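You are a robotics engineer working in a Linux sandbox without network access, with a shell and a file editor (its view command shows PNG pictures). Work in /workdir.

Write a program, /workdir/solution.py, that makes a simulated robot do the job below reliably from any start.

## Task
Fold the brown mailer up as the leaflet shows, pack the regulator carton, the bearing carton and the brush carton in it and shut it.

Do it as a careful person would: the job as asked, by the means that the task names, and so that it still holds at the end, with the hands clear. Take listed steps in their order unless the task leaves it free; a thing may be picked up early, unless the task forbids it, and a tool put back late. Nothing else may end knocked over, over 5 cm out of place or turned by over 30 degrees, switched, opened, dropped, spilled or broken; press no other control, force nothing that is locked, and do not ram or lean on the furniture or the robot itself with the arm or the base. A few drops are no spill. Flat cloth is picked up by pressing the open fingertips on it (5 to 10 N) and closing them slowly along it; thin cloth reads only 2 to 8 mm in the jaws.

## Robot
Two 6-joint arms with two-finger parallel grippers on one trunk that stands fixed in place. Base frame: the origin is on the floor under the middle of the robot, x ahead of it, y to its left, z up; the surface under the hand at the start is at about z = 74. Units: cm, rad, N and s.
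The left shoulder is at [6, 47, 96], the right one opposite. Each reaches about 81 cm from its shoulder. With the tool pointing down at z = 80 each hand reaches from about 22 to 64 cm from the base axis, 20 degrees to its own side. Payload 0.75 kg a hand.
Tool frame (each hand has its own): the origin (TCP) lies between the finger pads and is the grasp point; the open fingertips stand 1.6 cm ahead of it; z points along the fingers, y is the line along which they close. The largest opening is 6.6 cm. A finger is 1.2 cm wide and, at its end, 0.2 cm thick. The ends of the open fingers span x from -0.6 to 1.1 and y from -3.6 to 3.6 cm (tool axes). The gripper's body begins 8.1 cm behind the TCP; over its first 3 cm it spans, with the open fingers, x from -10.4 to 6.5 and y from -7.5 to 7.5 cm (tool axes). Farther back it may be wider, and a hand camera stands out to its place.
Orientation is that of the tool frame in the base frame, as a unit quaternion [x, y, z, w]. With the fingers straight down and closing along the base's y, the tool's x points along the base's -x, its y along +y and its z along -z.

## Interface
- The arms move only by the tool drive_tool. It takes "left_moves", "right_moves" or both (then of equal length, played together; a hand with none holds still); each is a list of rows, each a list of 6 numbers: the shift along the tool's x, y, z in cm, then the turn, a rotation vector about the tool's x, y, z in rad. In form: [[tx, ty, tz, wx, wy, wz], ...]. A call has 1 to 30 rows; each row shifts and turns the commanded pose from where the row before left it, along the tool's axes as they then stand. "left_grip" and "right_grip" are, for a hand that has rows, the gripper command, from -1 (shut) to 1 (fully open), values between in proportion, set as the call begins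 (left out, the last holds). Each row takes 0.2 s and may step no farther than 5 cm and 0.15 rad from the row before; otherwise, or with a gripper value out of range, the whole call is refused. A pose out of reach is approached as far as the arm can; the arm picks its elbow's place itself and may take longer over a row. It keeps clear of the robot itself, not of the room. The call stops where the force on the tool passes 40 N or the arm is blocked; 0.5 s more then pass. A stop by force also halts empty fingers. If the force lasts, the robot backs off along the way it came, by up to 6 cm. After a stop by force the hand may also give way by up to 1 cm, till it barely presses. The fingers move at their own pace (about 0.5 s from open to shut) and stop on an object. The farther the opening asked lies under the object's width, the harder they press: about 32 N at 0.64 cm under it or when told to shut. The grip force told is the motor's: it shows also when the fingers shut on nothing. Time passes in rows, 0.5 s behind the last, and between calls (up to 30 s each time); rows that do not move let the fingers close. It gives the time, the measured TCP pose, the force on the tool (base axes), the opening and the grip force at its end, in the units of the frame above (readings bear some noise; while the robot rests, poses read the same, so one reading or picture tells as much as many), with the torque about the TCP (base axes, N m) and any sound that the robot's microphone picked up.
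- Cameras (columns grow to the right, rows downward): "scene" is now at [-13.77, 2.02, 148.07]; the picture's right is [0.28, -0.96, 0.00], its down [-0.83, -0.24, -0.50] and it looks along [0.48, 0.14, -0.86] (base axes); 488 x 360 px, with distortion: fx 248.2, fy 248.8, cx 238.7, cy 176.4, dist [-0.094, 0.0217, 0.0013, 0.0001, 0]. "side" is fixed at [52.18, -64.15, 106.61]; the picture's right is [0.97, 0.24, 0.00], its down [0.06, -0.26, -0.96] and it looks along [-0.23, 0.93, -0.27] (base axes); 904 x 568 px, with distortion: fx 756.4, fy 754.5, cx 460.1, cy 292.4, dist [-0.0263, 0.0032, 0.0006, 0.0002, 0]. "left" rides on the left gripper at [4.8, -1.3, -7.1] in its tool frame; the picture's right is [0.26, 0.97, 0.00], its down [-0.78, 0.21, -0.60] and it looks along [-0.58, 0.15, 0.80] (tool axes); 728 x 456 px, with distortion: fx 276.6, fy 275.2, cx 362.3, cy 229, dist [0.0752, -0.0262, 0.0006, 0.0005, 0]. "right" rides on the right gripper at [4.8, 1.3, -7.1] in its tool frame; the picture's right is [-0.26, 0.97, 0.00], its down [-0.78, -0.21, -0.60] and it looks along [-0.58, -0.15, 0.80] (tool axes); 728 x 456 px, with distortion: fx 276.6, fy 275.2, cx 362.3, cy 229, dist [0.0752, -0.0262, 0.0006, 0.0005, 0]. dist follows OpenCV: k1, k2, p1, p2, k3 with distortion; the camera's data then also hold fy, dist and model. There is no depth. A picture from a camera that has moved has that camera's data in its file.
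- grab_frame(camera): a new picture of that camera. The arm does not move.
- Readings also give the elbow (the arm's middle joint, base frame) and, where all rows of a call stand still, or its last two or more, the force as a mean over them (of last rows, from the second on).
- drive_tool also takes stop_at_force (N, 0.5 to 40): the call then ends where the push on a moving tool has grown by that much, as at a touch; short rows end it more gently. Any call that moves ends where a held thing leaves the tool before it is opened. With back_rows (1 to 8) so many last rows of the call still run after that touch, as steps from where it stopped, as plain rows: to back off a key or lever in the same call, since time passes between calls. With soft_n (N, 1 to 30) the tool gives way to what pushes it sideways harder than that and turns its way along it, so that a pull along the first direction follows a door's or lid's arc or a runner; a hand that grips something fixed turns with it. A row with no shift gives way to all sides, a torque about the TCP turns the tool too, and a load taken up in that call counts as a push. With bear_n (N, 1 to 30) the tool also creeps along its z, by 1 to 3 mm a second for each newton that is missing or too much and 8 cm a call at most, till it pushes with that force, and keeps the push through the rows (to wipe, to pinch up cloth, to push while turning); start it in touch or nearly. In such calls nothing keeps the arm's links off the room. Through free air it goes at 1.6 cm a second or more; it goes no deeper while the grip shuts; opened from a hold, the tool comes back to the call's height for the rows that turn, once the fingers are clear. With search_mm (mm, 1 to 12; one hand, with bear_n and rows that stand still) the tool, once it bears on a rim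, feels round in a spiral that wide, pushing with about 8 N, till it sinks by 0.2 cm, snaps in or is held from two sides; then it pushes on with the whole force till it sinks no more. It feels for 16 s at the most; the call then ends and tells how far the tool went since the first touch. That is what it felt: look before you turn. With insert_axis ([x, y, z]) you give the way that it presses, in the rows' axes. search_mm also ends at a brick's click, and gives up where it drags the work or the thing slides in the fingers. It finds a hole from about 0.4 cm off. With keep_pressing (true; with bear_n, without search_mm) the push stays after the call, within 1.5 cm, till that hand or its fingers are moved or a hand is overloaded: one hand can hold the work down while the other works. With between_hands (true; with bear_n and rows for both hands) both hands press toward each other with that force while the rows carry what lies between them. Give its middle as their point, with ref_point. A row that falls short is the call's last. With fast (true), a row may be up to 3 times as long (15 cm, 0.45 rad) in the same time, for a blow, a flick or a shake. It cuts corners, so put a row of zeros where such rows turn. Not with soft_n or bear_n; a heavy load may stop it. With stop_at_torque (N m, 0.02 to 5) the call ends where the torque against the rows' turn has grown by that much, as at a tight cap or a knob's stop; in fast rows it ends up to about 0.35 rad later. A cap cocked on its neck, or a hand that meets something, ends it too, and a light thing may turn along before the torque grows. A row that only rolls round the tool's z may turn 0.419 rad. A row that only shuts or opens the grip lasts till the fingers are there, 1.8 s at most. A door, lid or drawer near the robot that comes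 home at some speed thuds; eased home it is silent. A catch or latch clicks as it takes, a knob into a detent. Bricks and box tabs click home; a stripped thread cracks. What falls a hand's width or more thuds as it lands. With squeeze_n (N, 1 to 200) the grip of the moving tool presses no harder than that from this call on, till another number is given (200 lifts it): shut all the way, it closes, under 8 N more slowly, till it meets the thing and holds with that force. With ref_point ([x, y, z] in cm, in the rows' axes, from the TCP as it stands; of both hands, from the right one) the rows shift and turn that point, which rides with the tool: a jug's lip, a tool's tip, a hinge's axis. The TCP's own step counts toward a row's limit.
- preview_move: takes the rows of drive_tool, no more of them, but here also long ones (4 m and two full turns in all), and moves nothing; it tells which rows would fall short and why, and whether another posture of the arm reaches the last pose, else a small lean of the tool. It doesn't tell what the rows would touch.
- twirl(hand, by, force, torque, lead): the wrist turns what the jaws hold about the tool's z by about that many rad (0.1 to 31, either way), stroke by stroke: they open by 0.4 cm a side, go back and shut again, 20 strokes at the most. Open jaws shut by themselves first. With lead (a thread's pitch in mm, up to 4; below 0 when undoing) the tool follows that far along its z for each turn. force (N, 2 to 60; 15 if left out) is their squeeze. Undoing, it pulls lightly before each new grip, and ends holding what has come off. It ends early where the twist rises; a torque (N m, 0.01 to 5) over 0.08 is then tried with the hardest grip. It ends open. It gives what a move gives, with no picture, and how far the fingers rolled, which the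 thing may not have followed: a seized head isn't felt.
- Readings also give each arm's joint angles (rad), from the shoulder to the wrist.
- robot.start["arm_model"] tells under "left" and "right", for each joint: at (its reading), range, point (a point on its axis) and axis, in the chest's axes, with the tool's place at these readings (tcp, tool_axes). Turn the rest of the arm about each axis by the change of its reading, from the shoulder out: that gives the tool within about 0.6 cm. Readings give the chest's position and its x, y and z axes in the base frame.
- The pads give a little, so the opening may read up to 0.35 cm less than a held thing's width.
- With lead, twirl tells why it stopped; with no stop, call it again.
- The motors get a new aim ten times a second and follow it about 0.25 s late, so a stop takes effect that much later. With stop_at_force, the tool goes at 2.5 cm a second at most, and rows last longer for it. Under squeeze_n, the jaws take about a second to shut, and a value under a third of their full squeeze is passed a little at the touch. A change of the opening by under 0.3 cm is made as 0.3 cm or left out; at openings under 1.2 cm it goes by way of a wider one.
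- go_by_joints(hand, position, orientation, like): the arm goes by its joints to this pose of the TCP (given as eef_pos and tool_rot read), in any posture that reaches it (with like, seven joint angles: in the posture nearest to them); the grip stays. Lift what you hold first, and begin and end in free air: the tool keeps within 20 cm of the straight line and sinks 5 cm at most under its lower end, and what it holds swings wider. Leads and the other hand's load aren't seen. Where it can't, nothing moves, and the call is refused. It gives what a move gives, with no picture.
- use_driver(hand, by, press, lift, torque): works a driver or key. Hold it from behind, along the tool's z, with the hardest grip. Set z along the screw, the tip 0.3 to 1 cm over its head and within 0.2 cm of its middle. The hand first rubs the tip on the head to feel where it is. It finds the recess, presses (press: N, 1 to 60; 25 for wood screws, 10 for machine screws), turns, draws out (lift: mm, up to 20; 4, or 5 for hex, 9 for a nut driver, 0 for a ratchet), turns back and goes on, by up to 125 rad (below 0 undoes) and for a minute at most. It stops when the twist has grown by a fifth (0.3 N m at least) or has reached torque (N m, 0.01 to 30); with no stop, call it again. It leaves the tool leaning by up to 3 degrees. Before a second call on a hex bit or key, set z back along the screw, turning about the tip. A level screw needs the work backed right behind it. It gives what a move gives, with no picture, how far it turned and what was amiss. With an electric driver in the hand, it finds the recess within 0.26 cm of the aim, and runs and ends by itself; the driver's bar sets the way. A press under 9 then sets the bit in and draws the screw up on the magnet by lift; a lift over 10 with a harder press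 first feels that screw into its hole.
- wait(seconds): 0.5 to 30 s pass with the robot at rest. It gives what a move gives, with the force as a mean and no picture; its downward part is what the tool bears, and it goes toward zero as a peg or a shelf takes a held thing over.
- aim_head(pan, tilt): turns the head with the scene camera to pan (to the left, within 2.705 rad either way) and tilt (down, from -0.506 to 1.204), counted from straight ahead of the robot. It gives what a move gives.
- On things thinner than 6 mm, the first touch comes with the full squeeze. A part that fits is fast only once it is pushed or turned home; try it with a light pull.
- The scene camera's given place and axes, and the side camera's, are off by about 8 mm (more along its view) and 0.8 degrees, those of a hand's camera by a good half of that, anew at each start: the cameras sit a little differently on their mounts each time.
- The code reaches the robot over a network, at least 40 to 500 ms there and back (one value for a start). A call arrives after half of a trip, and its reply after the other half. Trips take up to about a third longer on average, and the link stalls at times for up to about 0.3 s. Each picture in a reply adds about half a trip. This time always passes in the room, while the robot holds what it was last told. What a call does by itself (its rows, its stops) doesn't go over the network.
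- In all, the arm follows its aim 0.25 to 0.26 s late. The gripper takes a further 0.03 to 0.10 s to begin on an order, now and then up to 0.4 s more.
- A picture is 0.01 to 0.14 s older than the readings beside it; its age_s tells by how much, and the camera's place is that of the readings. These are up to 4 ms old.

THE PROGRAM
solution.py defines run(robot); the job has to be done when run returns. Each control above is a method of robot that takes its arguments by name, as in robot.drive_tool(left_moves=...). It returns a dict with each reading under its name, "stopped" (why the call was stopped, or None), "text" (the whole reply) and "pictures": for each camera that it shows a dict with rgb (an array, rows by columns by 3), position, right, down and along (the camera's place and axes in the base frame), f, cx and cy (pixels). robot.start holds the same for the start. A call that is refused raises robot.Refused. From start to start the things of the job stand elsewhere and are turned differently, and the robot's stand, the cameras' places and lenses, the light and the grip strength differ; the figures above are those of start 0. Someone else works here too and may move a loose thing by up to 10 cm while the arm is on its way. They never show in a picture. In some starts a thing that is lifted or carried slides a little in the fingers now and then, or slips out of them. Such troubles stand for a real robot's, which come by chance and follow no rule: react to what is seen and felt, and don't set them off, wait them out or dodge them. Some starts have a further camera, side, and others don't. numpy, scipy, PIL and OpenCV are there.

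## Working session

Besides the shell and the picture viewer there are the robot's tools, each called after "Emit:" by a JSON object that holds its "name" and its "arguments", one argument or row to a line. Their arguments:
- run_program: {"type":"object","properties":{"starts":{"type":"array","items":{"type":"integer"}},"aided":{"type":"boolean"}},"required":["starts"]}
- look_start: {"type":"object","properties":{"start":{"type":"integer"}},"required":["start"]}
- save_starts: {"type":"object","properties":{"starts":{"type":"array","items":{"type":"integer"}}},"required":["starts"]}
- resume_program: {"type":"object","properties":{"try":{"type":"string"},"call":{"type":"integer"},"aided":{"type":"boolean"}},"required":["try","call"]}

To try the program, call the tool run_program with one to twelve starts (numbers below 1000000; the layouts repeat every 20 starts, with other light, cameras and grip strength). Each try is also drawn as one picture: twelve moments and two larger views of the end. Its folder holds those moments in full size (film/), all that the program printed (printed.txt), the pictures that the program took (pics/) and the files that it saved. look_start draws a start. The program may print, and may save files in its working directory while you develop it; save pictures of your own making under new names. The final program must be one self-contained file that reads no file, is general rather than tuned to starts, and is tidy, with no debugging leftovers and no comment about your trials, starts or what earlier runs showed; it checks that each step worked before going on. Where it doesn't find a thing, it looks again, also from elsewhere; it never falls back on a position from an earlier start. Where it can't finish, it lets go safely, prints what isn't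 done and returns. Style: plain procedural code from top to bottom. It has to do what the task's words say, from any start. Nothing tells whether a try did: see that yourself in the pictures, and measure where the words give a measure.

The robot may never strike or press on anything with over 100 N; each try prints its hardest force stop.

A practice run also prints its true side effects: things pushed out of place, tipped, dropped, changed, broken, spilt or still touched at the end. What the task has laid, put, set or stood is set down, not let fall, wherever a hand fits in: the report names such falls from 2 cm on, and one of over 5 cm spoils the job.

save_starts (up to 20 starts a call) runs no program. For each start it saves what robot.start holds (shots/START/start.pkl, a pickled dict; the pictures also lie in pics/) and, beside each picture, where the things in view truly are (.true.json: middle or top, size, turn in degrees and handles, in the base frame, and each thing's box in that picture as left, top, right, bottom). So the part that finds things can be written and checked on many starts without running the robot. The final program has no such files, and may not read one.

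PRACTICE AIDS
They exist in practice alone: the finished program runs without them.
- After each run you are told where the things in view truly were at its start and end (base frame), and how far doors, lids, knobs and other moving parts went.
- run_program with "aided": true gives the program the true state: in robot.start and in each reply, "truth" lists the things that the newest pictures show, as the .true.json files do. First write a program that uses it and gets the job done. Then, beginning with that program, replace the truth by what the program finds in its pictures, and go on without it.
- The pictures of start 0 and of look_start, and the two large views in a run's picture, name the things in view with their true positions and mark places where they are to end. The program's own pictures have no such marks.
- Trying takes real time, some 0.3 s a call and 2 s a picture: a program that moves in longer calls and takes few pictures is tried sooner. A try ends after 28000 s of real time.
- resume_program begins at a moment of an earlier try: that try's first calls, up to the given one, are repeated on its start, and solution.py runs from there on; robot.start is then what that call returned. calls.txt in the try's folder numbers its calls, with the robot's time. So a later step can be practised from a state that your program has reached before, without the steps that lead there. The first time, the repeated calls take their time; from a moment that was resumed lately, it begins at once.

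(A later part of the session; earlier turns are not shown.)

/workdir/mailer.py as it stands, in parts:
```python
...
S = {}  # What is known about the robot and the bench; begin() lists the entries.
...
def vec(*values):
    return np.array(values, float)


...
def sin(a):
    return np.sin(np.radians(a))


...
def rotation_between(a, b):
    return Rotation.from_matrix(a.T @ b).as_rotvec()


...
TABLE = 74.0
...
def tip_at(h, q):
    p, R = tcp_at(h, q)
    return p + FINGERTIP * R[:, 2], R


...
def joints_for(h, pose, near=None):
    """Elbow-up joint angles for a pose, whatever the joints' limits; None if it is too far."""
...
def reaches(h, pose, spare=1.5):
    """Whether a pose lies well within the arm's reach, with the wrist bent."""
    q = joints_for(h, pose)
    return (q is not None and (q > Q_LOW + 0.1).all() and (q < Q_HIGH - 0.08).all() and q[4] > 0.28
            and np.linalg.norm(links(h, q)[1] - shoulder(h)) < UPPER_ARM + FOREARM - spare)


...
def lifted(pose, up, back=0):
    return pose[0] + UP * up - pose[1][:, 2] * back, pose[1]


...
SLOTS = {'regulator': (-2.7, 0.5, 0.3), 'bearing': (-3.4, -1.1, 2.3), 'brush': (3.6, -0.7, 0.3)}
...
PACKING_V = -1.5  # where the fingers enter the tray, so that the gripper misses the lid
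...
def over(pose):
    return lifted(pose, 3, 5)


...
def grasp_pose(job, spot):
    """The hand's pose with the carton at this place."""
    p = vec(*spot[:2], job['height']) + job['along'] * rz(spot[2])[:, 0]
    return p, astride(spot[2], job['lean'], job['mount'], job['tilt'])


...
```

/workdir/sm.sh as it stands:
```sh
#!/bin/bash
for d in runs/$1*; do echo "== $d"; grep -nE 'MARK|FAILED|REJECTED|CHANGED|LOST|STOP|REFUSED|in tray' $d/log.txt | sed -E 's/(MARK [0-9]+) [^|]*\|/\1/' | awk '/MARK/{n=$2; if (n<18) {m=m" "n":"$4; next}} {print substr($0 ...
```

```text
truly, at the end (base frame, cm): brown mailer middle [34.6, 1.8, 74.1], turned -88.0 degrees; regulator carton middle [34.3, 4.8, 75.3], turned 3.0 degrees; brown mailer inside top [35.0, 1.8, 74.3], turned -88.0 degrees; bearing carton middle [33.2, 5.2, 77.1], turned 4.0 degrees; brush carton middle [33.8, -1.6, 75.1], turned -177.0 degrees; brown mailer left wall top middle [34.3, 10.3, 81.1], turned to 80.1 degrees (shut 90.0, open 0.0); brown mailer right wall top middle [35.0, -6.7, 81.0], turned to 92.4 degrees (shut 90.0, open 0.0); brown mailer right front ear middle [31.8, -6.9, 77.5], turned to 89.5 degrees (shut 90.0, open 0.0); brown mailer left outer wall middle [34.2, 10.6, 77.6], turned to 89.7 degrees (shut 90.0, open 0.0); brown mailer right outer wall middle [35.0, -7.1, 77.6], turned to 89.6 degrees (shut 90.0, open 0.0); brown mailer left front ear middle [31.1, 10.1, 77.5], turned to 89.5 degrees (shut 90.0, open 0.0); brown mailer left lid wing middle [34.5, 9.5, 78.3], turned to 89.2 degrees (shut 90.0, open 0.0); brown mailer left inner wall middle [34.3, 9.9, 77.8], turned to 99.2 degrees (shut 90.0, open 0.0); brown mailer right lid wing middle [35.1, -5.9, 78.3], turned to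 89.2 degrees (shut 90.0, open 0.0); brown mailer right inner wall middle [35.0, -6.4, 77.6], turned to 87.0 degrees (shut 90.0, open 0.0); brown mailer left back ear middle [37.3, 10.4, 77.4], turned to 89.5 degrees (shut 90.0, open 0.0)
truly, parts that move: brown mailer right front ear turns from 90 (shut) to 0 (open) degrees: -0 at the start, -17.7 to 154 on the way, 89.5 at the end; brown mailer right inner wall turns from 90 (shut) to 0 (open) degrees: 0 at the start, 0 to 111.9 on the way, 87 at the end; brown mailer right wall top turns from 90 (shut) to 0 (open) degrees: 0 at the start, -3 to 94.3 on the way, 92.4 at the end; brown mailer right outer wall turns from 90 (shut) to 0 (open) degrees: -0 at the start, -1.2 to 90.5 on the way, 89.6 at the end; brown mailer front wall turns from 90 (shut) to 0 (open) degrees: 0 at the start, 0 to 145.7 on the way, 89.4 at the end; brown mailer back wall turns from 90 (shut) to 0 (open) degrees: -0 at the start, -0.1 to 157.9 on the way, 90.5 at the end; brown mailer right back ear turns from 90 (shut) to 0 (open) degrees: 0 at the start, -57.8 to 155 on the way, 89.5 at the end; brown mailer lid turns from 90 (shut) to 0 (open) degrees: -0 at the start, -0.9 to 91.5 on the way, 91.5 at the end

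start 127: the program ran to its end; ended at 152 s after 72 calls; force stops 0; side effects: none; picture: runs/084_start127/film.png
truly, at the start (base frame, cm): brown mailer middle [36.2, 25.0, 74.1], turned -10.0 degrees; regulator carton middle [49.5, -8.2, 75.0], turned -120.0 degrees; brown mailer inside top [36.2, 25.4, 74.3], turned -10.0 degrees; bearing carton middle [51.2, 5.7, 74.8], turned 133.0 degrees; brush carton middle [61.4, 5.6, 74.8], turned -12.0 degrees; brown mailer back wall middle [37.7, 34.0, 74.1], turned to -0.0 degrees (shut 90.0, open 0.0); brown mailer right back ear middle [48.5, 32.0, 74.1], turned to 0.0 degrees (shut 90.0, open 0.0); brown mailer right outer wall middle [48.3, 23.0, 74.1], turned to -0.0 degrees (shut 90.0, open 0.0); brown mailer front wall middle [34.6, 16.1, 74.1], turned to 0.0 degrees (shut 90.0, open 0.0); brown mailer left back ear middle [26.8, 35.7, 74.1], turned to 0.0 degrees (shut 90.0, open 0.0); brown mailer left outer wall middle [24.0, 27.1, 74.1], turned to -0.0 degrees (shut 90.0, open 0.0); brown mailer right front ear middle [45.5, 14.3, 74.1], turned to -0.0 degrees (shut 90.0, open 0.0); brown mailer lid middle [39.2, 42.8, 74.1], turned to -0.0 degrees (shut 90.0, open 0.0); brown mailer right wall top middle [52.0, 22.3, 74.1], turned to 0.0 degrees (shut 90.0, open 0.0); brown mailer left wall top middle [20.3, 27.7, 74.1], turned to 0.0 degrees (shut 90.0, open 0.0); brown mailer left front ear middle [23.8, 18.0, 74.1], turned to -0.0 degrees (shut 90.0, open 0.0)
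truly, at the end (base frame, cm): brown mailer middle [36.2, 25.0, 74.1], turned -10.0 degrees; regulator carton middle [53.3, -3.7, 75.0], turned -93.0 degrees; brown mailer inside top [36.2, 25.4, 74.3], turned -10.0 degrees; bearing carton middle [51.2, 5.7, 74.8], turned 133.0 degrees; brush carton middle [61.4, 5.6, 74.8], turned -12.0 degrees; brown mailer right front ear middle [45.5, 14.3, 74.1], turned to -0.0 degrees (shut 90.0, open 0.0); brown mailer front wall middle [34.6, 16.1, 74.1], turned to 0.0 degrees (shut 90.0, open 0.0); brown mailer right wall top middle [52.0, 22.3, 74.1], turned to 0.0 degrees (shut 90.0, open 0.0); brown mailer right inner wall middle [55.7, 21.7, 74.1], turned to 0.0 degrees (shut 90.0, open 0.0); brown mailer right outer wall middle [48.3, 23.0, 74.1], turned to -0.0 degrees (shut 90.0, open 0.0); large heat sink middle [58.3, -17.1, 75.4], turned -39.0 degrees; lead frame middle [66.8, -10.4, 74.4], turned -53.0 degrees; brown mailer left back ear middle [26.8, 35.7, 74.1], turned to 0.0 degrees (shut 90.0, open 0.0); small heat sink middle [73.1, -4.4, 74.7], turned -35.0 degrees; brown mailer back wall middle [37.7, 34.0, 74.1], turned to -0.0 degrees (shut 90.0, open 0.0); brown mailer left outer wall middle [24.0, 27.1, 74.1], turned to -0.0 degrees (shut 90.0, open 0.0)
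truly, parts that move: brown mailer back wall turns from 90 (shut) to 0 (open) degrees: -0 at the start, -0 to -0 on the way, -0 at the end; brown mailer right back ear turns from 90 (shut) to 0 (open) degrees: 0 at the start, 0 to 0 on the way, 0 at the end; brown mailer right outer wall turns from 90 (shut) to 0 (open) degrees: -0 at the start, -0 to -0 on the way, -0 at the end; brown mailer front wall turns from 90 (shut) to 0 (open) degrees: 0 at the start, 0 to 0 on the way, 0 at the end; brown mailer left back ear turns from 90 (shut) to 0 (open) degrees: 0 at the start, 0 to 0 on the way, 0 at the end; brown mailer left outer wall turns from 90 (shut) to 0 (open) degrees: -0 at the start, -0 to -0 on the way, -0 at the end; brown mailer right front ear turns from 90 (shut) to 0 (open) degrees: -0 at the start, -0 to -0 on the way, -0 at the end; brown mailer lid turns from 90 (shut) to 0 (open) degrees: -0 at the start, -0 to -0 on the way, -0 at the end

start 130: the program ran to its end; ended at 1058 s after 460 calls; force stops 0; side effects: none; picture: runs/084_start130/film.png
truly, at the start (base frame, cm): brown mailer middle [35.5, 1.3, 74.1], turned -93.0 degrees; regulator carton middle [36.8, -30.8, 75.0], turned 1.0 degrees; brown mailer inside top [35.9, 1.3, 74.3], turned -93.0 degrees; bearing carton middle [62.8, -21.8, 74.8], turned 87.0 degrees; brush carton middle [48.1, -28.0, 74.8], turned 67.0 degrees; brown mailer front wall middle [26.4, 1.7, 74.1], turned to -0.0 degrees (shut 90.0, open 0.0); large heat sink middle [39.2, -43.3, 75.4], turned -84.0 degrees; lead frame middle [49.9, -44.6, 74.4], turned -98.0 degrees; brown mailer left front ear middle [27.0, 12.7, 74.1], turned to -0.0 degrees (shut 90.0, open 0.0);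 brown mailer right front ear middle [26.0, -9.3, 74.1], turned to -0.0 degrees (shut 90.0, open 0.0); brown mailer left outer wall middle [36.0, 13.6, 74.1], turned to -0.0 degrees (shut 90.0, open 0.0); brown mailer right outer wall middle [34.9, -10.9, 74.1], turned to -0.0 degrees (shut 90.0, open 0.0); small heat sink middle [58.6, -44.8, 74.7], turned -80.0 degrees; brown mailer back wall middle [44.6, 0.9, 74.1], turned to -0.0 degrees (shut 90.0, open 0.0); brown mailer left wall top middle [36.2, 17.4, 74.1], turned to 0.0 degrees (shut 90.0, open 0.0); brown mailer right wall top middle [34.8, -14.7, 74.1], turned to 0.0 degrees (shut 90.0, open 0.0)
truly, at the end (base frame, cm): brown mailer middle [34.1, 2.2, 74.1], turned -89.0 degrees; regulator carton middle [34.5, 5.0, 75.3], turned 2.0 degrees; brown mailer inside top [34.5, 2.2, 74.3], turned -89.0 degrees; bearing carton middle [33.2, 5.6, 77.1], turned -90.0 degrees; brush carton middle [33.4, -1.6, 75.1], turned -180.0 degrees; brown mailer left wall top middle [34.0, 10.7, 81.1], turned to 79.9 degrees (shut 90.0, open 0.0); brown mailer right wall top middle [34.2, -6.3, 81.1], turned to 80.2 degrees (shut 90.0, open 0.0); brown mailer left outer wall middle [34.0, 11.1, 77.6], turned to 89.7 degrees (shut 90.0, open 0.0); brown mailer right outer wall middle [34.2, -6.6, 77.6], turned to 89.7 degrees (shut 90.0, open 0.0); brown mailer right front ear middle [31.0, -6.3, 77.5], turned to 89.5 degrees (shut 90.0, open 0.0); brown mailer left front ear middle [30.8, 10.7, 77.5], turned to 89.5 degrees (shut 90.0, open 0.0); brown mailer left inner wall middle [34.0, 10.4, 77.8], turned to 99.4 degrees (shut 90.0, open 0.0); brown mailer left lid wing middle [34.1, 9.8, 78.3], turned to 91.9 degrees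 (shut 90.0, open 0.0); brown mailer right inner wall middle [34.2, -5.9, 77.8], turned to 99.1 degrees (shut 90.0, open 0.0); brown mailer right lid wing middle [34.3, -5.5, 78.3], turned to 90.2 degrees (shut 90.0, open 0.0); brown mailer left back ear middle [37.0, 10.8, 77.4], turned to 89.5 degrees (shut 90.0, open 0.0)
truly, parts that move: brown mailer front wall turns from 90 (shut) to 0 (open) degrees: -0 at the start, -0 to 146 on the way, 89.3 at the end; brown mailer left front ear turns from 90 (shut) to 0 (open) degrees: -0 at the start, -18.4 to 165.1 on the way, 89.5 at the end; brown mailer right front ear turns from 90 (shut) to 0 (open) degrees: -0 at the start, -18.4 to 155 on the way, 89.5 at the end; brown mailer left outer wall turns from 90 (shut) to 0 (open) degrees: -0 at the start, -0.8 to 90.3 on the way, 89.7 at the end; brown mailer right outer wall turns from 90 (shut) to 0 (open) degrees: -0 at the start, -1.4 to 90.3 on the way, 89.7 at the end; brown mailer back wall turns from 90 (shut) to 0 (open) degrees: -0 at the start, -0.1 to 158.6 on the way, 90.5 at the end; brown mailer left wall top turns from 90 (shut) to 0 (open) degrees: 0 at the start, -3.1 to 91.4 on the way, 79.9 at the end; brown mailer right wall top turns from 90 (shut) to 0 (open) degrees: 0 at the start, -3.2 to 90.9 on the way, 80.2 at the end

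start 131: the program ran to its end; ended at 1180 s after 497 calls; force stops 0; side effects: none; picture: runs/084_start131/film.png
truly, at the start (base frame, cm): brown mailer middle [30.3, 10.2, 74.1], turned -29.0 degrees; regulator carton middle [43.8, -11.4, 75.0], turned 117.0 degrees; brown mailer inside top [30.5, 10.6, 74.3], turned -29.0 degrees; bearing carton middle [57.2, -2.3, 74.8], turned 34.0 degrees; brush carton middle [55.5, 11.1, 74.8], turned -56.0 degrees; brown mailer lid middle [39.0, 26.0, 74.1], turned to -0.0 degrees (shut 90.0, open 0.0); brown mailer right front ear middle [35.6, -2.9, 74.1], turned to -0.0 degrees (shut 90.0, open 0.0); brown mailer back wall middle [34.7, 18.2, 74.1], turned to -0.0 degrees (shut 90.0, open 0.0); brown mailer tuck flap middle [43.2, 33.5, 74.1], turned to -0.0 degrees (shut 90.0, open 0.0); brown mailer right lid wing middle [48.0, 21.1, 74.1], turned to 0.0 degrees (shut 90.0, open 0.0); brown mailer left lid wing middle [30.0, 31.0, 74.1], turned to 0.0 degrees (shut 90.0, open 0.0); brown mailer right back ear middle [44.3, 12.8, 74.1], turned to 0.0 degrees (shut 90.0, open 0.0); brown mailer front wall middle [25.9, 2.3, 74.1], turned to 0.0 degrees (shut 90.0, open 0.0); brown mailer left back ear middle [25.0, 23.4, 74.1], turned to 0.0 degrees (shut 90.0, open 0.0); mailer leaflet middle [62.3, 38.5, 87.3], turned -45.0 degrees; brown mailer right outer wall middle [41.1, 4.3, 74.1], turned to -0.0 degrees (shut 90.0, open 0.0)
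truly, at the end (base frame, cm): brown mailer middle [34.0, 2.6, 74.1], turned -88.0 degrees; regulator carton middle [34.2, 5.2, 75.3], turned 3.0 degrees; brown mailer inside top [34.4, 2.6, 74.3], turned -88.0 degrees; bearing carton middle [33.3, 6.1, 77.1], turned 180.0 degrees; brush carton middle [33.1, -0.9, 75.1], turned 1.0 degrees; brown mailer left wall top middle [33.7, 11.1, 81.1], turned to 80.2 degrees (shut 90.0, open 0.0); brown mailer right wall top middle [34.4, -6.0, 81.1], turned to 80.0 degrees (shut 90.0, open 0.0); brown mailer left outer wall middle [33.7, 11.4, 77.6], turned to 89.7 degrees (shut 90.0, open 0.0); brown mailer right outer wall middle [34.4, -6.3, 77.6], turned to 89.7 degrees (shut 90.0, open 0.0); brown mailer left front ear middle [30.6, 10.9, 77.5], turned to 89.5 degrees (shut 90.0, open 0.0); brown mailer right front ear middle [31.2, -6.1, 77.5], turned to 89.5 degrees (shut 90.0, open 0.0); brown mailer left inner wall middle [33.7, 10.7, 77.8], turned to 99.1 degrees (shut 90.0, open 0.0); brown mailer left lid wing middle [33.9, 10.2, 78.3], turned to 91.8 degrees (shut 90.0, open 0.0); brown mailer right inner wall middle [34.4, -5.6, 77.8], turned to 99.3 degrees (shut 90.0, open 0.0); brown mailer right lid wing middle [34.5, -5.2, 78.3], turned to 89.5 degrees (shut 90.0, open 0.0); brown mailer left back ear middle [36.8, 11.2, 77.4], turned to 89.5 degrees (shut 90.0, open 0.0)
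truly, parts that move: brown mailer lid turns from 90 (shut) to 0 (open) degrees: -0 at the start, -1.1 to 91.5 on the way, 91.5 at the end; brown mailer right front ear turns from 90 (shut) to 0 (open) degrees: -0 at the start, -19.6 to 157 on the way, 89.5 at the end; brown mailer back wall turns from 90 (shut) to 0 (open) degrees: -0 at the start, -0.1 to 158.5 on the way, 89.5 at the end; brown mailer tuck flap turns from 90 (shut) to 0 (open) degrees: -0 at the start, -15.3 to 120.4 on the way, 88.1 at the end; brown mailer right lid wing turns from 90 (shut) to 0 (open) degrees: 0 at the start, -0.7 to 172 on the way, 89.5 at the end; brown mailer left lid wing turns from 90 (shut) to 0 (open) degrees: 0 at the start, -16.2 to 170.6 on the way, 91.8 at the end; brown mailer right back ear turns from 90 (shut) to 0 (open) degrees: 0 at the start, -60.1 to 157.1 on the way, 89.5 at the end; brown mailer front wall turns from 90 (shut) to 0 (open) degrees: 0 at the start, 0 to 146.6 on the way, 89.3 at the end

start 132: the program ran to its end; ended at 1029 s after 494 calls; force stops 0; side effects: none; picture: runs/084_start132/film.png
truly, at the start (base frame, cm): brown mailer middle [30.2, 14.0, 74.1], turned -21.0 degrees; regulator carton middle [49.3, -6.3, 75.0], turned -71.0 degrees; brown mailer inside top [30.3, 14.3, 74.3], turned -21.0 degrees; bearing carton middle [35.0, -4.6, 74.8], turned 22.0 degrees; brush carton middle [64.0, 12.6, 74.8], turned 7.0 degrees; brown mailer back wall middle [33.5, 22.5, 74.1], turned to -0.0 degrees (shut 90.0, open 0.0); brown mailer lid middle [36.7, 30.8, 74.1], turned to -0.0 degrees (shut 90.0, open 0.0); brown mailer right back ear middle [43.7, 18.3, 74.1], turned to 0.0 degrees (shut 90.0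, open 0.0); brown mailer right front ear middle [37.2, 1.6, 74.1], turned to -0.0 degrees (shut 90.0, open 0.0); brown mailer right lid wing middle [46.3, 27.1, 74.1], turned to 0.0 degrees (shut 90.0, open 0.0); brown mailer left back ear middle [23.2, 26.3, 74.1], turned to 0.0 degrees (shut 90.0, open 0.0); brown mailer left lid wing middle [27.1, 34.5, 74.1], turned to 0.0 degrees (shut 90.0, open 0.0); brown mailer right outer wall middle [41.7, 9.5, 74.1], turned to -0.0 degrees (shut 90.0, open 0.0); brown mailer front wall middle [26.9, 5.5, 74.1], turned to 0.0 degrees (shut 90.0, open 0.0); brown mailer tuck flap middle [39.8, 38.8, 74.1], turned to -0.0 degrees (shut 90.0, open 0.0); brown mailer left outer wall middle [18.7, 18.4, 74.1], turned to -0.0 degrees (shut 90.0, open 0.0)
truly, at the end (base frame, cm): brown mailer middle [36.3, 1.0, 74.1], turned -89.0 degrees; regulator carton middle [36.3, 3.9, 75.3], turned -179.0 degrees; brown mailer inside top [36.7, 1.0, 74.3], turned -89.0 degrees; bearing carton middle [35.3, 4.6, 77.1], turned 0.0 degrees; brush carton middle [36.2, -2.3, 75.1], turned -179.0 degrees; brown mailer left wall top middle [36.2, 9.5, 81.1], turned to 80.4 degrees (shut 90.0, open 0.0); brown mailer right wall top middle [36.5, -7.5, 81.1], turned to 79.8 degrees (shut 90.0, open 0.0); brown mailer left outer wall middle [36.2, 9.8, 77.6], turned to 89.7 degrees (shut 90.0, open 0.0); brown mailer left front ear middle [33.0, 9.4, 77.5], turned to 89.5 degrees (shut 90.0, open 0.0); brown mailer right outer wall middle [36.5, -7.9, 77.6], turned to 89.7 degrees (shut 90.0, open 0.0); brown mailer right front ear middle [33.3, -7.6, 77.5], turned to 89.5 degrees (shut 90.0, open 0.0); brown mailer left lid wing middle [36.4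, 8.7, 78.3], turned to 89.2 degrees (shut 90.0, open 0.0); brown mailer left inner wall middle [36.2, 9.1, 77.8], turned to 98.9 degrees (shut 90.0, open 0.0); brown mailer right inner wall middle [36.4, -7.2, 77.8], turned to 99.5 degrees (shut 90.0, open 0.0); brown mailer right lid wing middle [36.6, -6.7, 78.3], turned to 89.2 degrees (shut 90.0, open 0.0); brown mailer left back ear middle [39.3, 9.5, 77.4], turned to 89.5 degrees (shut 90.0, open 0.0)
truly, parts that move: brown mailer back wall turns from 90 (shut) to 0 (open) degrees: -0 at the start, -0.1 to 157.2 on the way, 89.9 at the end; brown mailer lid turns from 90 (shut) to 0 (open) degrees: -0 at the start, -2 to 91.5 on the way, 91.5 at the end; brown mailer right back ear turns from 90 (shut) to 0 (open) degrees: 0 at the start, -56 to 159 on the way, 89.5 at the end; brown mailer right front ear turns from 90 (shut) to 0 (open) degrees: -0 at the start, -24.4 to 157.1 on the way, 89.5 at the end; brown mailer right lid wing turns from 90 (shut) to 0 (open) degrees: 0 at the start, -0.1 to 171.4 on the way, 89.2 at the end; brown mailer left back ear turns from 90 (shut) to 0 (open) degrees: 0 at the start, -56 to 170.5 on the way, 89.5 at the end; brown mailer left lid wing turns from 90 (shut) to 0 (open) degrees: 0 at the start, -16.9 to 170.1 on the way, 89.2 at the end; brown mailer right outer wall turns from 90 (shut) to 0 (open) degrees: -0 at the start, -1.9 to 90.4 on the way, 89.7 at the end

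start 133: the program ran to its end; ended at 984 s after 484 calls; force stops 0; side effects: none; picture: runs/084_start133/film.png
truly, at the start (base frame, cm): brown mailer middle [34.0, 4.8, 74.1], turned -72.0 degrees; regulator carton middle [30.6, -29.8, 75.0], turned 89.0 degrees; brown mailer inside top [34.4, 4.9, 74.3], turned -72.0 degrees; bearing carton middle [46.7, -29.9, 74.8], turned -8.0 degrees; brush carton middle [51.0, -14.5, 74.8], turned -154.0 degrees; brown mailer right inner wall middle [40.1, -14.0, 74.1], turned to 0.0 degrees (shut 90.0, open 0.0); brown mailer right wall top middle [39.0, -10.5, 74.1], turned to 0.0 degrees (shut 90.0, open 0.0); lead frame middle [39.9, -44.6, 74.4], turned -98.0 degrees; brown mailer right outer wall middle [37.8, -6.9, 74.1], turned to -0.0 degrees (shut 90.0, open 0.0); small heat sink middle [48.6, -44.8, 74.7], turned -80.0 degrees; large heat sink middle [29.2, -43.3, 75.4], turned -84.0 degrees; brown mailer right front ear middle [28.9, -8.4, 74.1], turned to -0.0 degrees (shut 90.0, open 0.0); brown mailer front wall middle [25.4, 2.0, 74.1], turned to 0.0 degrees (shut 90.0, open 0.0); brown mailer right back ear middle [46.0, -2.9, 74.1], turned to 0.0 degrees (shut 90.0, open 0.0); brown mailer left front ear middle [22.1, 12.5, 74.1], turned to -0.0 degrees (shut 90.0, open 0.0); brown mailer left outer wall middle [30.3, 16.5, 74.1], turned to -0.0 degrees (shut 90.0, open 0.0)
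truly, at the end (base frame, cm): brown mailer middle [33.7, 2.2, 74.1], turned -86.0 degrees; regulator carton middle [33.7, 5.0, 75.3], turned 5.0 degrees; brown mailer inside top [34.1, 2.2, 74.3], turned -86.0 degrees; bearing carton middle [32.2, 5.7, 77.1], turned 4.0 degrees; brush carton middle [33.2, -1.9, 75.1], turned 6.0 degrees; brown mailer right wall top middle [34.3, -6.3, 81.1], turned to 79.8 degrees (shut 90.0, open 0.0); brown mailer left wall top middle [33.2, 10.7, 81.1], turned to 80.2 degrees (shut 90.0, open 0.0); brown mailer right front ear middle [31.1, -6.5, 77.5], turned to 89.5 degrees (shut 90.0, open 0.0); brown mailer right outer wall middle [34.3, -6.6, 77.6], turned to 89.7 degrees (shut 90.0, open 0.0); brown mailer left outer wall middle [33.2, 11.0, 77.6], turned to 89.7 degrees (shut 90.0, open 0.0); brown mailer right inner wall middle [34.3, -5.9, 77.8], turned to 99.5 degrees (shut 90.0, open 0.0); brown mailer right lid wing middle [34.4, -5.5, 78.3], turned to 89.2 degrees (shut 90.0, open 0.0); brown mailer left front ear middle [30.1, 10.5, 77.5], turned to 89.5 degrees (shut 90.0, open 0.0); brown mailer left inner wall middle [33.2, 10.3, 77.8], turned to 99.1 degrees (shut 90.0, open 0.0); brown mailer left lid wing middle [33.4, 9.8, 78.3], turned to 91.6 degrees (shut 90.0, open 0.0); brown mailer left back ear middle [36.3, 10.9, 77.4], turned to 89.5 degrees (shut 90.0, open 0.0)
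truly, parts that move: brown mailer right inner wall turns from 90 (shut) to 0 (open) degrees: 0 at the start, 0 to 107.7 on the way, 99.5 at the end; brown mailer right wall top turns from 90 (shut) to 0 (open) degrees: 0 at the start, -3.2 to 89.8 on the way, 79.8 at the end; brown mailer right outer wall turns from 90 (shut) to 0 (open) degrees: -0 at the start, -4 to 90.3 on the way, 89.7 at the end; brown mailer right front ear turns from 90 (shut) to 0 (open) degrees: -0 at the start, -24.1 to 154.3 on the way, 89.5 at the end; brown mailer front wall turns from 90 (shut) to 0 (open) degrees: 0 at the start, 0 to 148.3 on the way, 89.4 at the end; brown mailer right back ear turns from 90 (shut) to 0 (open) degrees: 0 at the start, -64.2 to 156.5 on the way, 89.5 at the end; brown mailer left front ear turns from 90 (shut) to 0 (open) degrees: -0 at the start, -24.1 to 165.8 on the way, 89.5 at the end; brown mailer left outer wall turns from 90 (shut) to 0 (open) degrees: -0 at the start, -0.5 to 90.4 on the way, 89.7 at the end

start 135: the program ran to its end; ended at 982 s after 490 calls; force stops 0; side effects: none; picture: runs/084_start135/film.png
truly, at the start (base frame, cm): brown mailer middle [31.1, 2.8, 74.1], turned -92.0 degrees; regulator carton middle [24.9, -29.9, 75.0], turned 90.0 degrees; brown mailer inside top [31.5, 2.8, 74.3], turned -92.0 degrees; bearing carton middle [40.4, -29.4, 74.8], turned -38.0 degrees; brush carton middle [50.4, -17.2, 74.8], turned 179.0 degrees; lead frame middle [39.9, -44.6, 74.4], turned -98.0 degrees; small heat sink middle [48.6, -44.8, 74.7], turned -80.0 degrees; large heat sink middle [29.2, -43.3, 75.4], turned -84.0 degrees; brown mailer right inner wall middle [30.3, -17.0, 74.1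], turned to 0.0 degrees (shut 90.0, open 0.0); brown mailer right wall top middle [30.5, -13.3, 74.1], turned to 0.0 degrees (shut 90.0, open 0.0); brown mailer front wall middle [22.0, 3.2, 74.1], turned to 0.0 degrees (shut 90.0, open 0.0); brown mailer right back ear middle [39.6, -8.6, 74.1], turned to 0.0 degrees (shut 90.0, open 0.0); brown mailer left outer wall middle [31.6, 15.1, 74.1], turned to -0.0 degrees (shut 90.0, open 0.0); brown mailer right lid wing middle [48.7, -8.2, 74.1], turned to 0.0 degrees (shut 90.0, open 0.0); brown mailer left front ear middle [22.6, 14.1, 74.1], turned to -0.0 degrees (shut 90.0, open 0.0); brown mailer right outer wall middle [30.6, -9.5, 74.1], turned to -0.0 degrees (shut 90.0, open 0.0)
truly, at the end (base frame, cm): brown mailer middle [34.4, 2.0, 74.1], turned -90.0 degrees; regulator carton middle [34.3, 4.7, 75.3], turned -179.0 degrees; brown mailer inside top [34.8, 2.0, 74.3], turned -90.0 degrees; bearing carton middle [33.3, 5.2, 77.1], turned 0.0 degrees; brush carton middle [34.0, -1.7, 75.1], turned 1.0 degrees; brown mailer left wall top middle [34.3, 10.5, 81.1], turned to 80.0 degrees (shut 90.0, open 0.0); brown mailer right wall top middle [34.5, -6.6, 81.1], turned to 80.0 degrees (shut 90.0, open 0.0); brown mailer left outer wall middle [34.3, 10.8, 77.6], turned to 89.7 degrees (shut 90.0, open 0.0); brown mailer left front ear middle [31.1, 10.4, 77.5], turned to 89.5 degrees (shut 90.0, open 0.0); brown mailer left inner wall middle [34.3, 10.1, 77.8], turned to 99.3 degrees (shut 90.0, open 0.0); brown mailer right outer wall middle [34.5, -6.9, 77.6], turned to 89.7 degrees (shut 90.0, open 0.0); brown mailer left lid wing middle [34.5, 9.5, 78.3], turned to 92.8 degrees (shut 90.0, open 0.0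); brown mailer right front ear middle [31.3, -6.6, 77.5], turned to 89.5 degrees (shut 90.0, open 0.0); brown mailer right inner wall middle [34.5, -6.2, 77.8], turned to 99.3 degrees (shut 90.0, open 0.0); brown mailer right lid wing middle [34.6, -5.7, 78.3], turned to 91.2 degrees (shut 90.0, open 0.0); brown mailer left back ear middle [37.4, 10.5, 77.4], turned to 89.5 degrees (shut 90.0, open 0.0)
truly, parts that move: brown mailer right inner wall turns from 90 (shut) to 0 (open) degrees: 0 at the start, 0 to 111.1 on the way, 99.3 at the end; brown mailer right wall top turns from 90 (shut) to 0 (open) degrees: 0 at the start, -3.1 to 92.1 on the way, 80 at the end; brown mailer front wall turns from 90 (shut) to 0 (open) degrees: 0 at the start, 0 to 146.3 on the way, 89.3 at the end; brown mailer right back ear turns from 90 (shut) to 0 (open) degrees: 0 at the start, -62.5 to 157.1 on the way, 89.5 at the end; brown mailer left outer wall turns from 90 (shut) to 0 (open) degrees: -0 at the start, -0.7 to 90.3 on the way, 89.7 at the end; brown mailer right lid wing turns from 90 (shut) to 0 (open) degrees: 0 at the start, -3 to 172 on the way, 91.2 at the end; brown mailer left front ear turns from 90 (shut) to 0 (open) degrees: -0 at the start, -19.3 to 162.4 on the way, 89.5 at the end; brown mailer right outer wall turns from 90 (shut) to 0 (open) degrees: -0 at the start, -4.2 to 90.4 on the way, 89.7 at the end
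```

```bash
cd /workdir && ./sm.sh 084 | grep -v "in tray" | cut -c1-200; echo; cut -c1-200 runs/084_start127/log.txt | tail -62
```

```text
== runs/084_start120
530:MARK 18 call 513 t 1057.4 @33.9,1.5,74.1 -89/0 llw=89 l=92 tf=88 lbe=90 bw=90 rlw=90 rfe=90 riw=100 rwt=79 row=90 low=90 lwt=80 liw=100 lfe=90 rbe=90 fw=89 
marks 1:26 2:68 3:99 4:125 5:187 6:203 7:222 8:234 9:254 10:295 11:338 12:349 13:377 14:402 15:437 16:449 17:477
== runs/084_start121
557:MARK 18 call 536 t 1095.4 @34.6,1.8,74.1 -88/0 rfe=90 riw=87 rwt=92 row=90 fw=89 bw=90 rbe=90 l=92 rlw=89 lbe=90 llw=89 low=90 tf=88 lwt=80 liw=99 lfe=90 
marks 1:26 2:85 3:114 4:140 5:203 6:219 7:238 8:250 9:270 10:329 11:373 12:384 13:412 14:435 15:459 16:471 17:499
== runs/084_start125
434: view 58 glance:870 right REJECTED wrong=2.7 [36.26 1.96 -87.02] lid=0.9 tuck=15.0 err [0.26 0.46 1.98] 
438: view 60 glance:870 right REJECTED wrong=2.8 [36.26 1.96 -87.02] lid=3.2 tuck=8.6 err [0.26 0.46 1.98] 
518:MARK 18 call 500 t 1099.7 @36.4,1.3,74.1 -86/0 l=92 bw=90 llw=89 rlw=90 lbe=90 rbe=90 rfe=90 tf=88 low=90 riw=99 lwt=80 liw=99 row=90 rwt=80 lfe=90 fw=89 
marks 1:27 2:71 3:101 4:127 5:184 6:199 7:218 8:230 9:250 10:291 11:335 12:346 13:370 14:393 15:418 16:436 17:464
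== runs/084_start127
43:PICK FAILED
72:FAILED [('clear_bench', 1217), ('<genexpr>', 1217), ('shift_carton', 1169), ('<lambda>', 36), ('_', 83), ('pick', 1116), ('lower_onto', 1104), ('descend', 278), ('<lambda>', 36), ('_', 48), ('move'
marks 1:26
== runs/084_start128
373:PICK FAILED
538:MARK 18 call 516 t 1154.9 @33.7,1.8,74.1 -90/0 bw=90 l=92 rfe=90 fw=89 llw=92 lbe=90 rlw=92 rbe=90 tf=88 low=90 row=90 lwt=80 liw=100 lfe=90 rwt=80 riw=100 
marks 1:25 2:66 3:97 4:123 5:187 6:203 7:223 8:235 9:255 10:296 11:339 12:350 13:380 14:405 15:440 16:452 17:480
== runs/084_start130
482:MARK 18 call 460 t 1057.8 @34.1,2.2,74.1 -89/0 fw=89 lfe=90 rfe=90 low=90 row=90 bw=90 lwt=80 rwt=80 riw=99 liw=99 lbe=90 llw=92 l=91 tf=88 rbe=90 rlw=90 
marks 1:25 2:29 3:81 4:107 5:152 6:167 7:186 8:198 9:218 10:259 11:302 12:313 13:336 14:360 15:383 16:395 17:423
== runs/084_start131
515:MARK 18 call 497 t 1179.5 @34.0,2.6,74.1 -88/0 l=92 rfe=90 bw=90 tf=88 rlw=90 llw=92 rbe=90 fw=89 lbe=90 row=90 low=90 lwt=80 liw=99 rwt=80 lfe=90 riw=99 
marks 1:25 2:68 3:99 4:125 5:186 6:201 7:220 8:232 9:252 10:293 11:336 12:347 13:371 14:395 15:421 16:433 17:461
== runs/084_start132
513:MARK 18 call 494 t 1029.2 @36.3,1.0,74.1 -89/0 bw=90 l=92 rbe=90 rfe=90 rlw=89 lbe=90 llw=89 row=90 fw=89 tf=88 low=90 lfe=90 rwt=80 riw=100 lwt=80 liw=99 
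marks 1:25 2:66 3:95 4:121 5:181 6:197 7:217 8:229 9:249 10:289 11:333 12:344 13:371 14:392 15:418 16:430 17:458
== runs/084_start133
506:MARK 18 call 484 t 983.7 @33.7,2.2,74.1 -86/0 riw=100 rwt=80 row=90 rfe=90 fw=89 rbe=90 lfe=90 low=90 bw=90 liw=99 lwt=80 lbe=90 llw=92 l=92 tf=88 rlw=89 
marks 1:25 2:29 3:91 4:117 5:175 6:191 7:211 8:223 9:243 10:283 11:326 12:337 13:362 14:383 15:406 16:418 17:446
== runs/084_start134
538:MARK 18 call 520 t 1149.3 @34.1,1.4,74.1 -87/0 bw=90 lbe=90 l=92 rbe=90 low=90 llw=93 row=90 rlw=90 lwt=81 fw=89 lfe=90 tf=88 liw=98 rfe=90 rwt=81 riw=98 
marks 1:25 2:50 3:78 4:104 5:193 6:209 7:228 8:240 9:260 10:301 11:345 12:356 13:380 14:405 15:443 16:455 17:483
== runs/084_start135
382:PICK FAILED
515:MARK 18 call 490 t 982.3 @34.4,2.0,74.1 -90/0 riw=99 rwt=80 fw=89 rbe=90 low=90 rlw=91 lfe=90 row=90 bw=90 lwt=80 liw=99 lbe=90 llw=93 l=92 tf=88 rfe=90 
marks 1:26 2:30 3:94 4:120 5:167 6:184 7:203 8:215 9:235 10:277 11:320 12:331 13:354 14:391 15:414 16:426 17:454
== runs/084_start139
504:MARK 18 call 486 t 974.3 @34.0,1.9,74.1 -90/0 bw=90 lbe=90 rfe=90 low=90 l=92 lwt=80 fw=89 rbe=90 llw=91 row=90 lfe=90 liw=99 tf=88 rlw=89 rwt=80 riw=99 
marks 1:25 2:29 3:60 4:86 5:158 6:174 7:194 8:206 9:226 10:267 11:312 12:323 13:360 14:383 15:409 16:421 17:449
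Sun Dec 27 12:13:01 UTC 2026

15 survey:908 l [-7. 7. 22.3] e [0. 0.1 0.3] F [1 0 -2] w 6.59 
16 survey:904 r [6.2 -26.2 20.8] e [0. 0. -0.1] F [-4 -7 -2] w 6.59 
 view 7 survey:905 right wrong=0.2 [35.81 24.94 -9.44] err [-0.39 -0.06 0.56] 
18 survey:904 r [16.8 -30.9 15.6] e [-0.2 -0.1 -0.7] F [6 3 0] w 6.59 
 view 8 survey:905 right wrong=0.9 [35.79 24.91 -9.5] err [-0.41 -0.09 0.5] 
20 survey:904 r [4. -38.9 13.2] e [0.4 0. 0.1] F [4 2 -3] w 6.59 
 view 9 survey:905 right wrong=7.8 [35.76 24.91 -9.59] err [-0.44 -0.09 0.41] 
22 survey:904 r [7.6 -32.8 17.8] e [0. 0.1 0.2] F [-3 -4 -1] w 6.59 
 view 10 survey:905 right wrong=0.4 [35.76 24.83 -9.6] err [-0.44 -0.17 0.4] 
24 survey:904 r [4.3 -27.8 15.] e [0. -0.2 0.2] F [-2 -5 -1] w 6.59 
 view 11 survey:905 right wrong=0.1 [35.75 24.73 -9.62] err [-0.45 -0.27 0.38] 
26 survey:908 r [3.5 -57.7 21.6] e [-0.5 0.2 -0.4] F [3 3 0] w 6.59 
MARK 1 find the mailer | call 26 t 66.6 @36.2,25.0,74.1 -10/0 
 view 12 seek:933 scene regulator 0.76 [49.32 -8.56 239.31] true ([49.5, -8.2, 75.0], -120.0)
 view 13 seek:933 scene bearing 0.34 [50.82 5.44 136.4] true ([51.2, 5.7, 74.8], 133.0)
 view 14 seek:933 scene brush 0.23 [60.84 5.29 -14.85] true ([61.4, 5.6, 74.8], -12.0)
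 find_mailer search:851 1.07 [36. 24.5 -9.62]
 view 15 search:856 scene wrong=1.9 [35.78 24.72 -9.65] err [-0.42 -0.28 0.35] 
32 travel:821 r [18.5 -32.5 8.7] e [0.3 -0.1 0.] F [-5 -6 0] w 6.59 
 view 16 approach:1078 right regulator 0.84 [49.14 -8.59 239.62] true ([49.5, -8.2, 75.0], -120.0)
 pick regulator hand=right lean=0 mount=1 tilt=0 [49. -21. -2.36]
34 lower_onto:1104 r [18.2 -32.6 4.] e [0.1 -0.2 -0.2] F [1 1 1] w 6.59 reg[53.1, -2.7, 75.0]-120/0 
35 lower_onto:1104 r [18.1 -32.5 2.6] e [0. -0. -0.1] F [1 1 1] w 6.59 reg[54.5, -0.6, 75.0]-120/0 
 view 17 lower_onto:1105 right regulator -1.0 False true ([54.5, -0.6, 75.0], -120.0)
37 lower_onto:1109 r [18. -32.5 1.5] e [-0. 0. -0.] F [0 0 2] w 6.59 
38 lower_onto:1109 r [18. -32.5 0.7] e [-0. -0. 0.] F [-1 0 1] w 6.59 
39 pick:1117 r [18. -32.5 0.6] e [-0.1 -0. -0.1] F [-1 -2 0] w 0.0 
40 pick:1122 r [18.2 -32.5 8.2] e [0.2 -0. -0.5] F [0 0 -2] w 6.59 
PICK FAILED
41 travel:821 r [18.3 -32.4 8.7] e [0.3 0. 0.1] F [5 6 0] w 6.59 
 view 18 approach:1078 right regulator -1.0 False true ([54.5, -0.6, 75.0], -120.0)
43 approach:1080 r [17.8 -32.6 14.4] e [-0.3 -0.2 -0.3] F [1 2 -2] w 6.59 
 view 19 approach:1081 right regulator -1.0 False true ([54.5, -0.6, 75.0], -120.0)
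45 approach:1082 r [18. -32.3 9.2] e [-0.1 0.1 0.5] F [1 1 1] w 6.59 
47 travel:821 r [4. -57.9 22.1] e [-0. -0.1 0.1] F [3 2 0] w 6.59 
 view 20 seek:933 scene regulator 0.74 [54.48 -0.91 239.26] true ([54.5, -0.6, 75.0], -120.0)
50 travel:821 r [21.3 -25.4 8.4] e [-0.2 0.1 -0.1] F [-4 -5 0] w 6.59 
 view 21 approach:1078 right regulator 0.85 [54.21 -0.87 240.04] true ([54.5, -0.6, 75.0], -120.0)
 pick regulator hand=right lean=22 mount=1 tilt=0 [53. -4. -1.57]
52 lower_onto:1104 r [21.9 -23.7 4.4] e [0.1 0.1 0.] F [-5 -5 1] w 6.59 
53 lower_onto:1104 r [21.8 -23.9 2.9] e [-0. -0.1 0.1] F [0 1 2] w 6.59 
 view 22 lower_onto:1105 right regulator 0.81 [54.22 -0.86 240.] true ([54.5, -0.6, 75.0], -120.0)
55 lower_onto:1109 r [21.9 -23.9 1.5] e [0. -0.1 -0.2] F [0 -1 2] w 6.59 
56 lower_onto:1109 r [21.9 -23.7 0.9] e [0. 0. 0.] F [0 0 1] w 6.59 
57 pick:1117 r [21.9 -23.7 0.8] e [-0. 0. -0.] F [5 5 4] w 5.12 
58 pick:1119 r [21.7 -24.1 4.2] e [-0.2 -0.3 -1.2] F [0 1 -3] w 5.12 reg[54.3, -0.9, 78.3]-120/2 
59 travel:821 r [21.8 -27.1 5.1] e [-0.2 0. -0.3] F [2 2 -2] w 5.12 reg[53.1, -3.7, 79.3]-90/1 
60 put:1131 r [21.9 -27.2 5.2] e [-0.2 -0. -0.3] F [-2 -3 -2] w 5.12 
61 put:1136 r [22.3 -27. 5.1] e [0.3 0.1 0.8] F [1 1 0] w 5.12 reg[53.6, -3.7, 79.2]-90/1 
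62 put:1136 r [22. -27.3 2.3] e [-0.1 -0.2 -0.1] F [-5 -5 2] w 5.12 reg[53.2, -3.9, 76.4]-90/1 
63 put:1136 r [22.2 -27. 1.8] e [0.1 0.1 0.4] F [-2 -3 0] w 5.12 reg[53.5, -3.6, 76.0]-90/0 
64 put:1136 r [22.4 -26.9 1.2] e [0.3 0.2 0.5] F [2 0 1] w 5.12 reg[53.7, -3.6, 75.4]-90/1 
65 put:1144 r [21.9 -27.6 1.7] e [-0.2 -0.4 -1.1] F [6 6 -3] w 5.82 reg[53.3, -3.7, 75.0]-93/0 
66 put:1146 r [22. -27.4 4.6] e [-0. -0.3 -0.9] F [2 3 -3] w 5.82 
67 travel:821 r [16.7 -18.7 7.7] e [-0.3 0.1 -0.6] F [4 5 -2] w 6.59 
 view 23 approach:1078 right bearing 0.78 [50.98 5.41 133.48] true ([51.2, 5.7, 74.8], 133.0)
 pick bearing hand=right lean=30 mount=1 tilt=-8 [50. -20. -2.36]
FAILED [('clear_bench', 1217), ('<genexpr>', 1217), ('shift_carton', 1169), ('<lambda>', 36), ('_', 83), ('pick', 1116), ('lower_onto', 1104), ('descend', 278), ('<lambda>', 36), ('_', 48), ('move', 2
69 let_go:2067 l [-7.2 7. 22.9] e [-0.1 0. 0.2] F [-1 0 -2] w 6.59 
70 let_go:2068 l [-7.5 7.1 26.2] e [-0.3 0.1 0.2] F [0 0 -2] w 6.59 
71 let_go:2067 r [16.7 -18.7 7.9] e [0. 0. 0.1] F [-1 -3 1] w 6.59 
72 let_go:2068 r [16.8 -18.8 12.1] e [0.1 -0.1 0.1] F [1 2 -2] w 6.59 
```

```bash
cd /workdir && grep FAILED runs/084_start127/log.txt | tail -1; cat > tmp/f127.py <<'EOF'
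import sys, pickle, numpy as np
sys.path.insert(0,'/workdir')
import mailer as M
from mailer import *
np.set_printoptions(precision=2,suppress=True,linewidth=200)
s,d=pickle.load(open('runs/084_start127/mk_01.pkl','rb')); S.update(s)
pic, st, T, kind, near = pickle.load(open('runs/084_start127/view_023.pkl','rb'))
print('aim', st['aim'], 'near', near, 'offset', st['offset']['right'])
job = dict(hand='right', lean=30, mount=1, tilt=-8, height=TABLE + 0.65 + 0.5 * sin(30), along=(SLOTS['bearing'][1] - PACKING_V) - 0.7 * sin(30))
print(tip_at('right', st['aim']['right']))
for yaw in range(0, 360, 90):
  for skew in (0, -10, 10):
    pose = grasp_pose(job, vec(50.98, 5.41, np.radians(133.48 + yaw + skew)))
    if reaches('right', pose, 0.5):
        print(yaw, skew, [joints_for('right', p) for p in (over(pose), lifted(pose, 3.5), pose)], np.linalg.norm(rotation_between(pose[1], tip_at('right', st['aim']['right'])[1])))
EOF
python tmp/f127.py
```

```text
FAILED [('clear_bench', 1217), ('<genexpr>', 1217), ('shift_carton', 1169), ('<lambda>', 36), ('_', 83), ('pick', 1116), ('lower_onto', 1104), ('descend', 278), ('<lambda>', 36), ('_', 48), ('move', 241), ('plan_rows', 216), ('solve', 137)] Stuck('the right hand cannot reach [50.9 5.4 78.4]')
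aim {'left': array([ 0.48, -0.25,  2.13,  0.08,  1.23, -1.3 ]), 'right': array([0.83, 0.9 , 0.98, 0.11, 0.75, 2.93])} near [50.82  5.44  2.38] offset [ 0.02  0.    0.   -0.06  0.01 -0.02]
(array([49.4 ,  3.31, 82.23]), array([[ 0.48,  0.83,  0.28],
       [ 0.72, -0.55,  0.42],
       [ 0.5 , -0.  , -0.87]]))
90 -10 [array([ 0.87,  0.88,  1.02, -0.04,  0.7 , -2.79]), array([ 0.87,  1.06,  0.79, -0.04,  0.75, -2.8 ]), array([ 0.87,  1.13,  0.79, -0.04,  0.69, -2.8 ])] 0.4231876606346768
```

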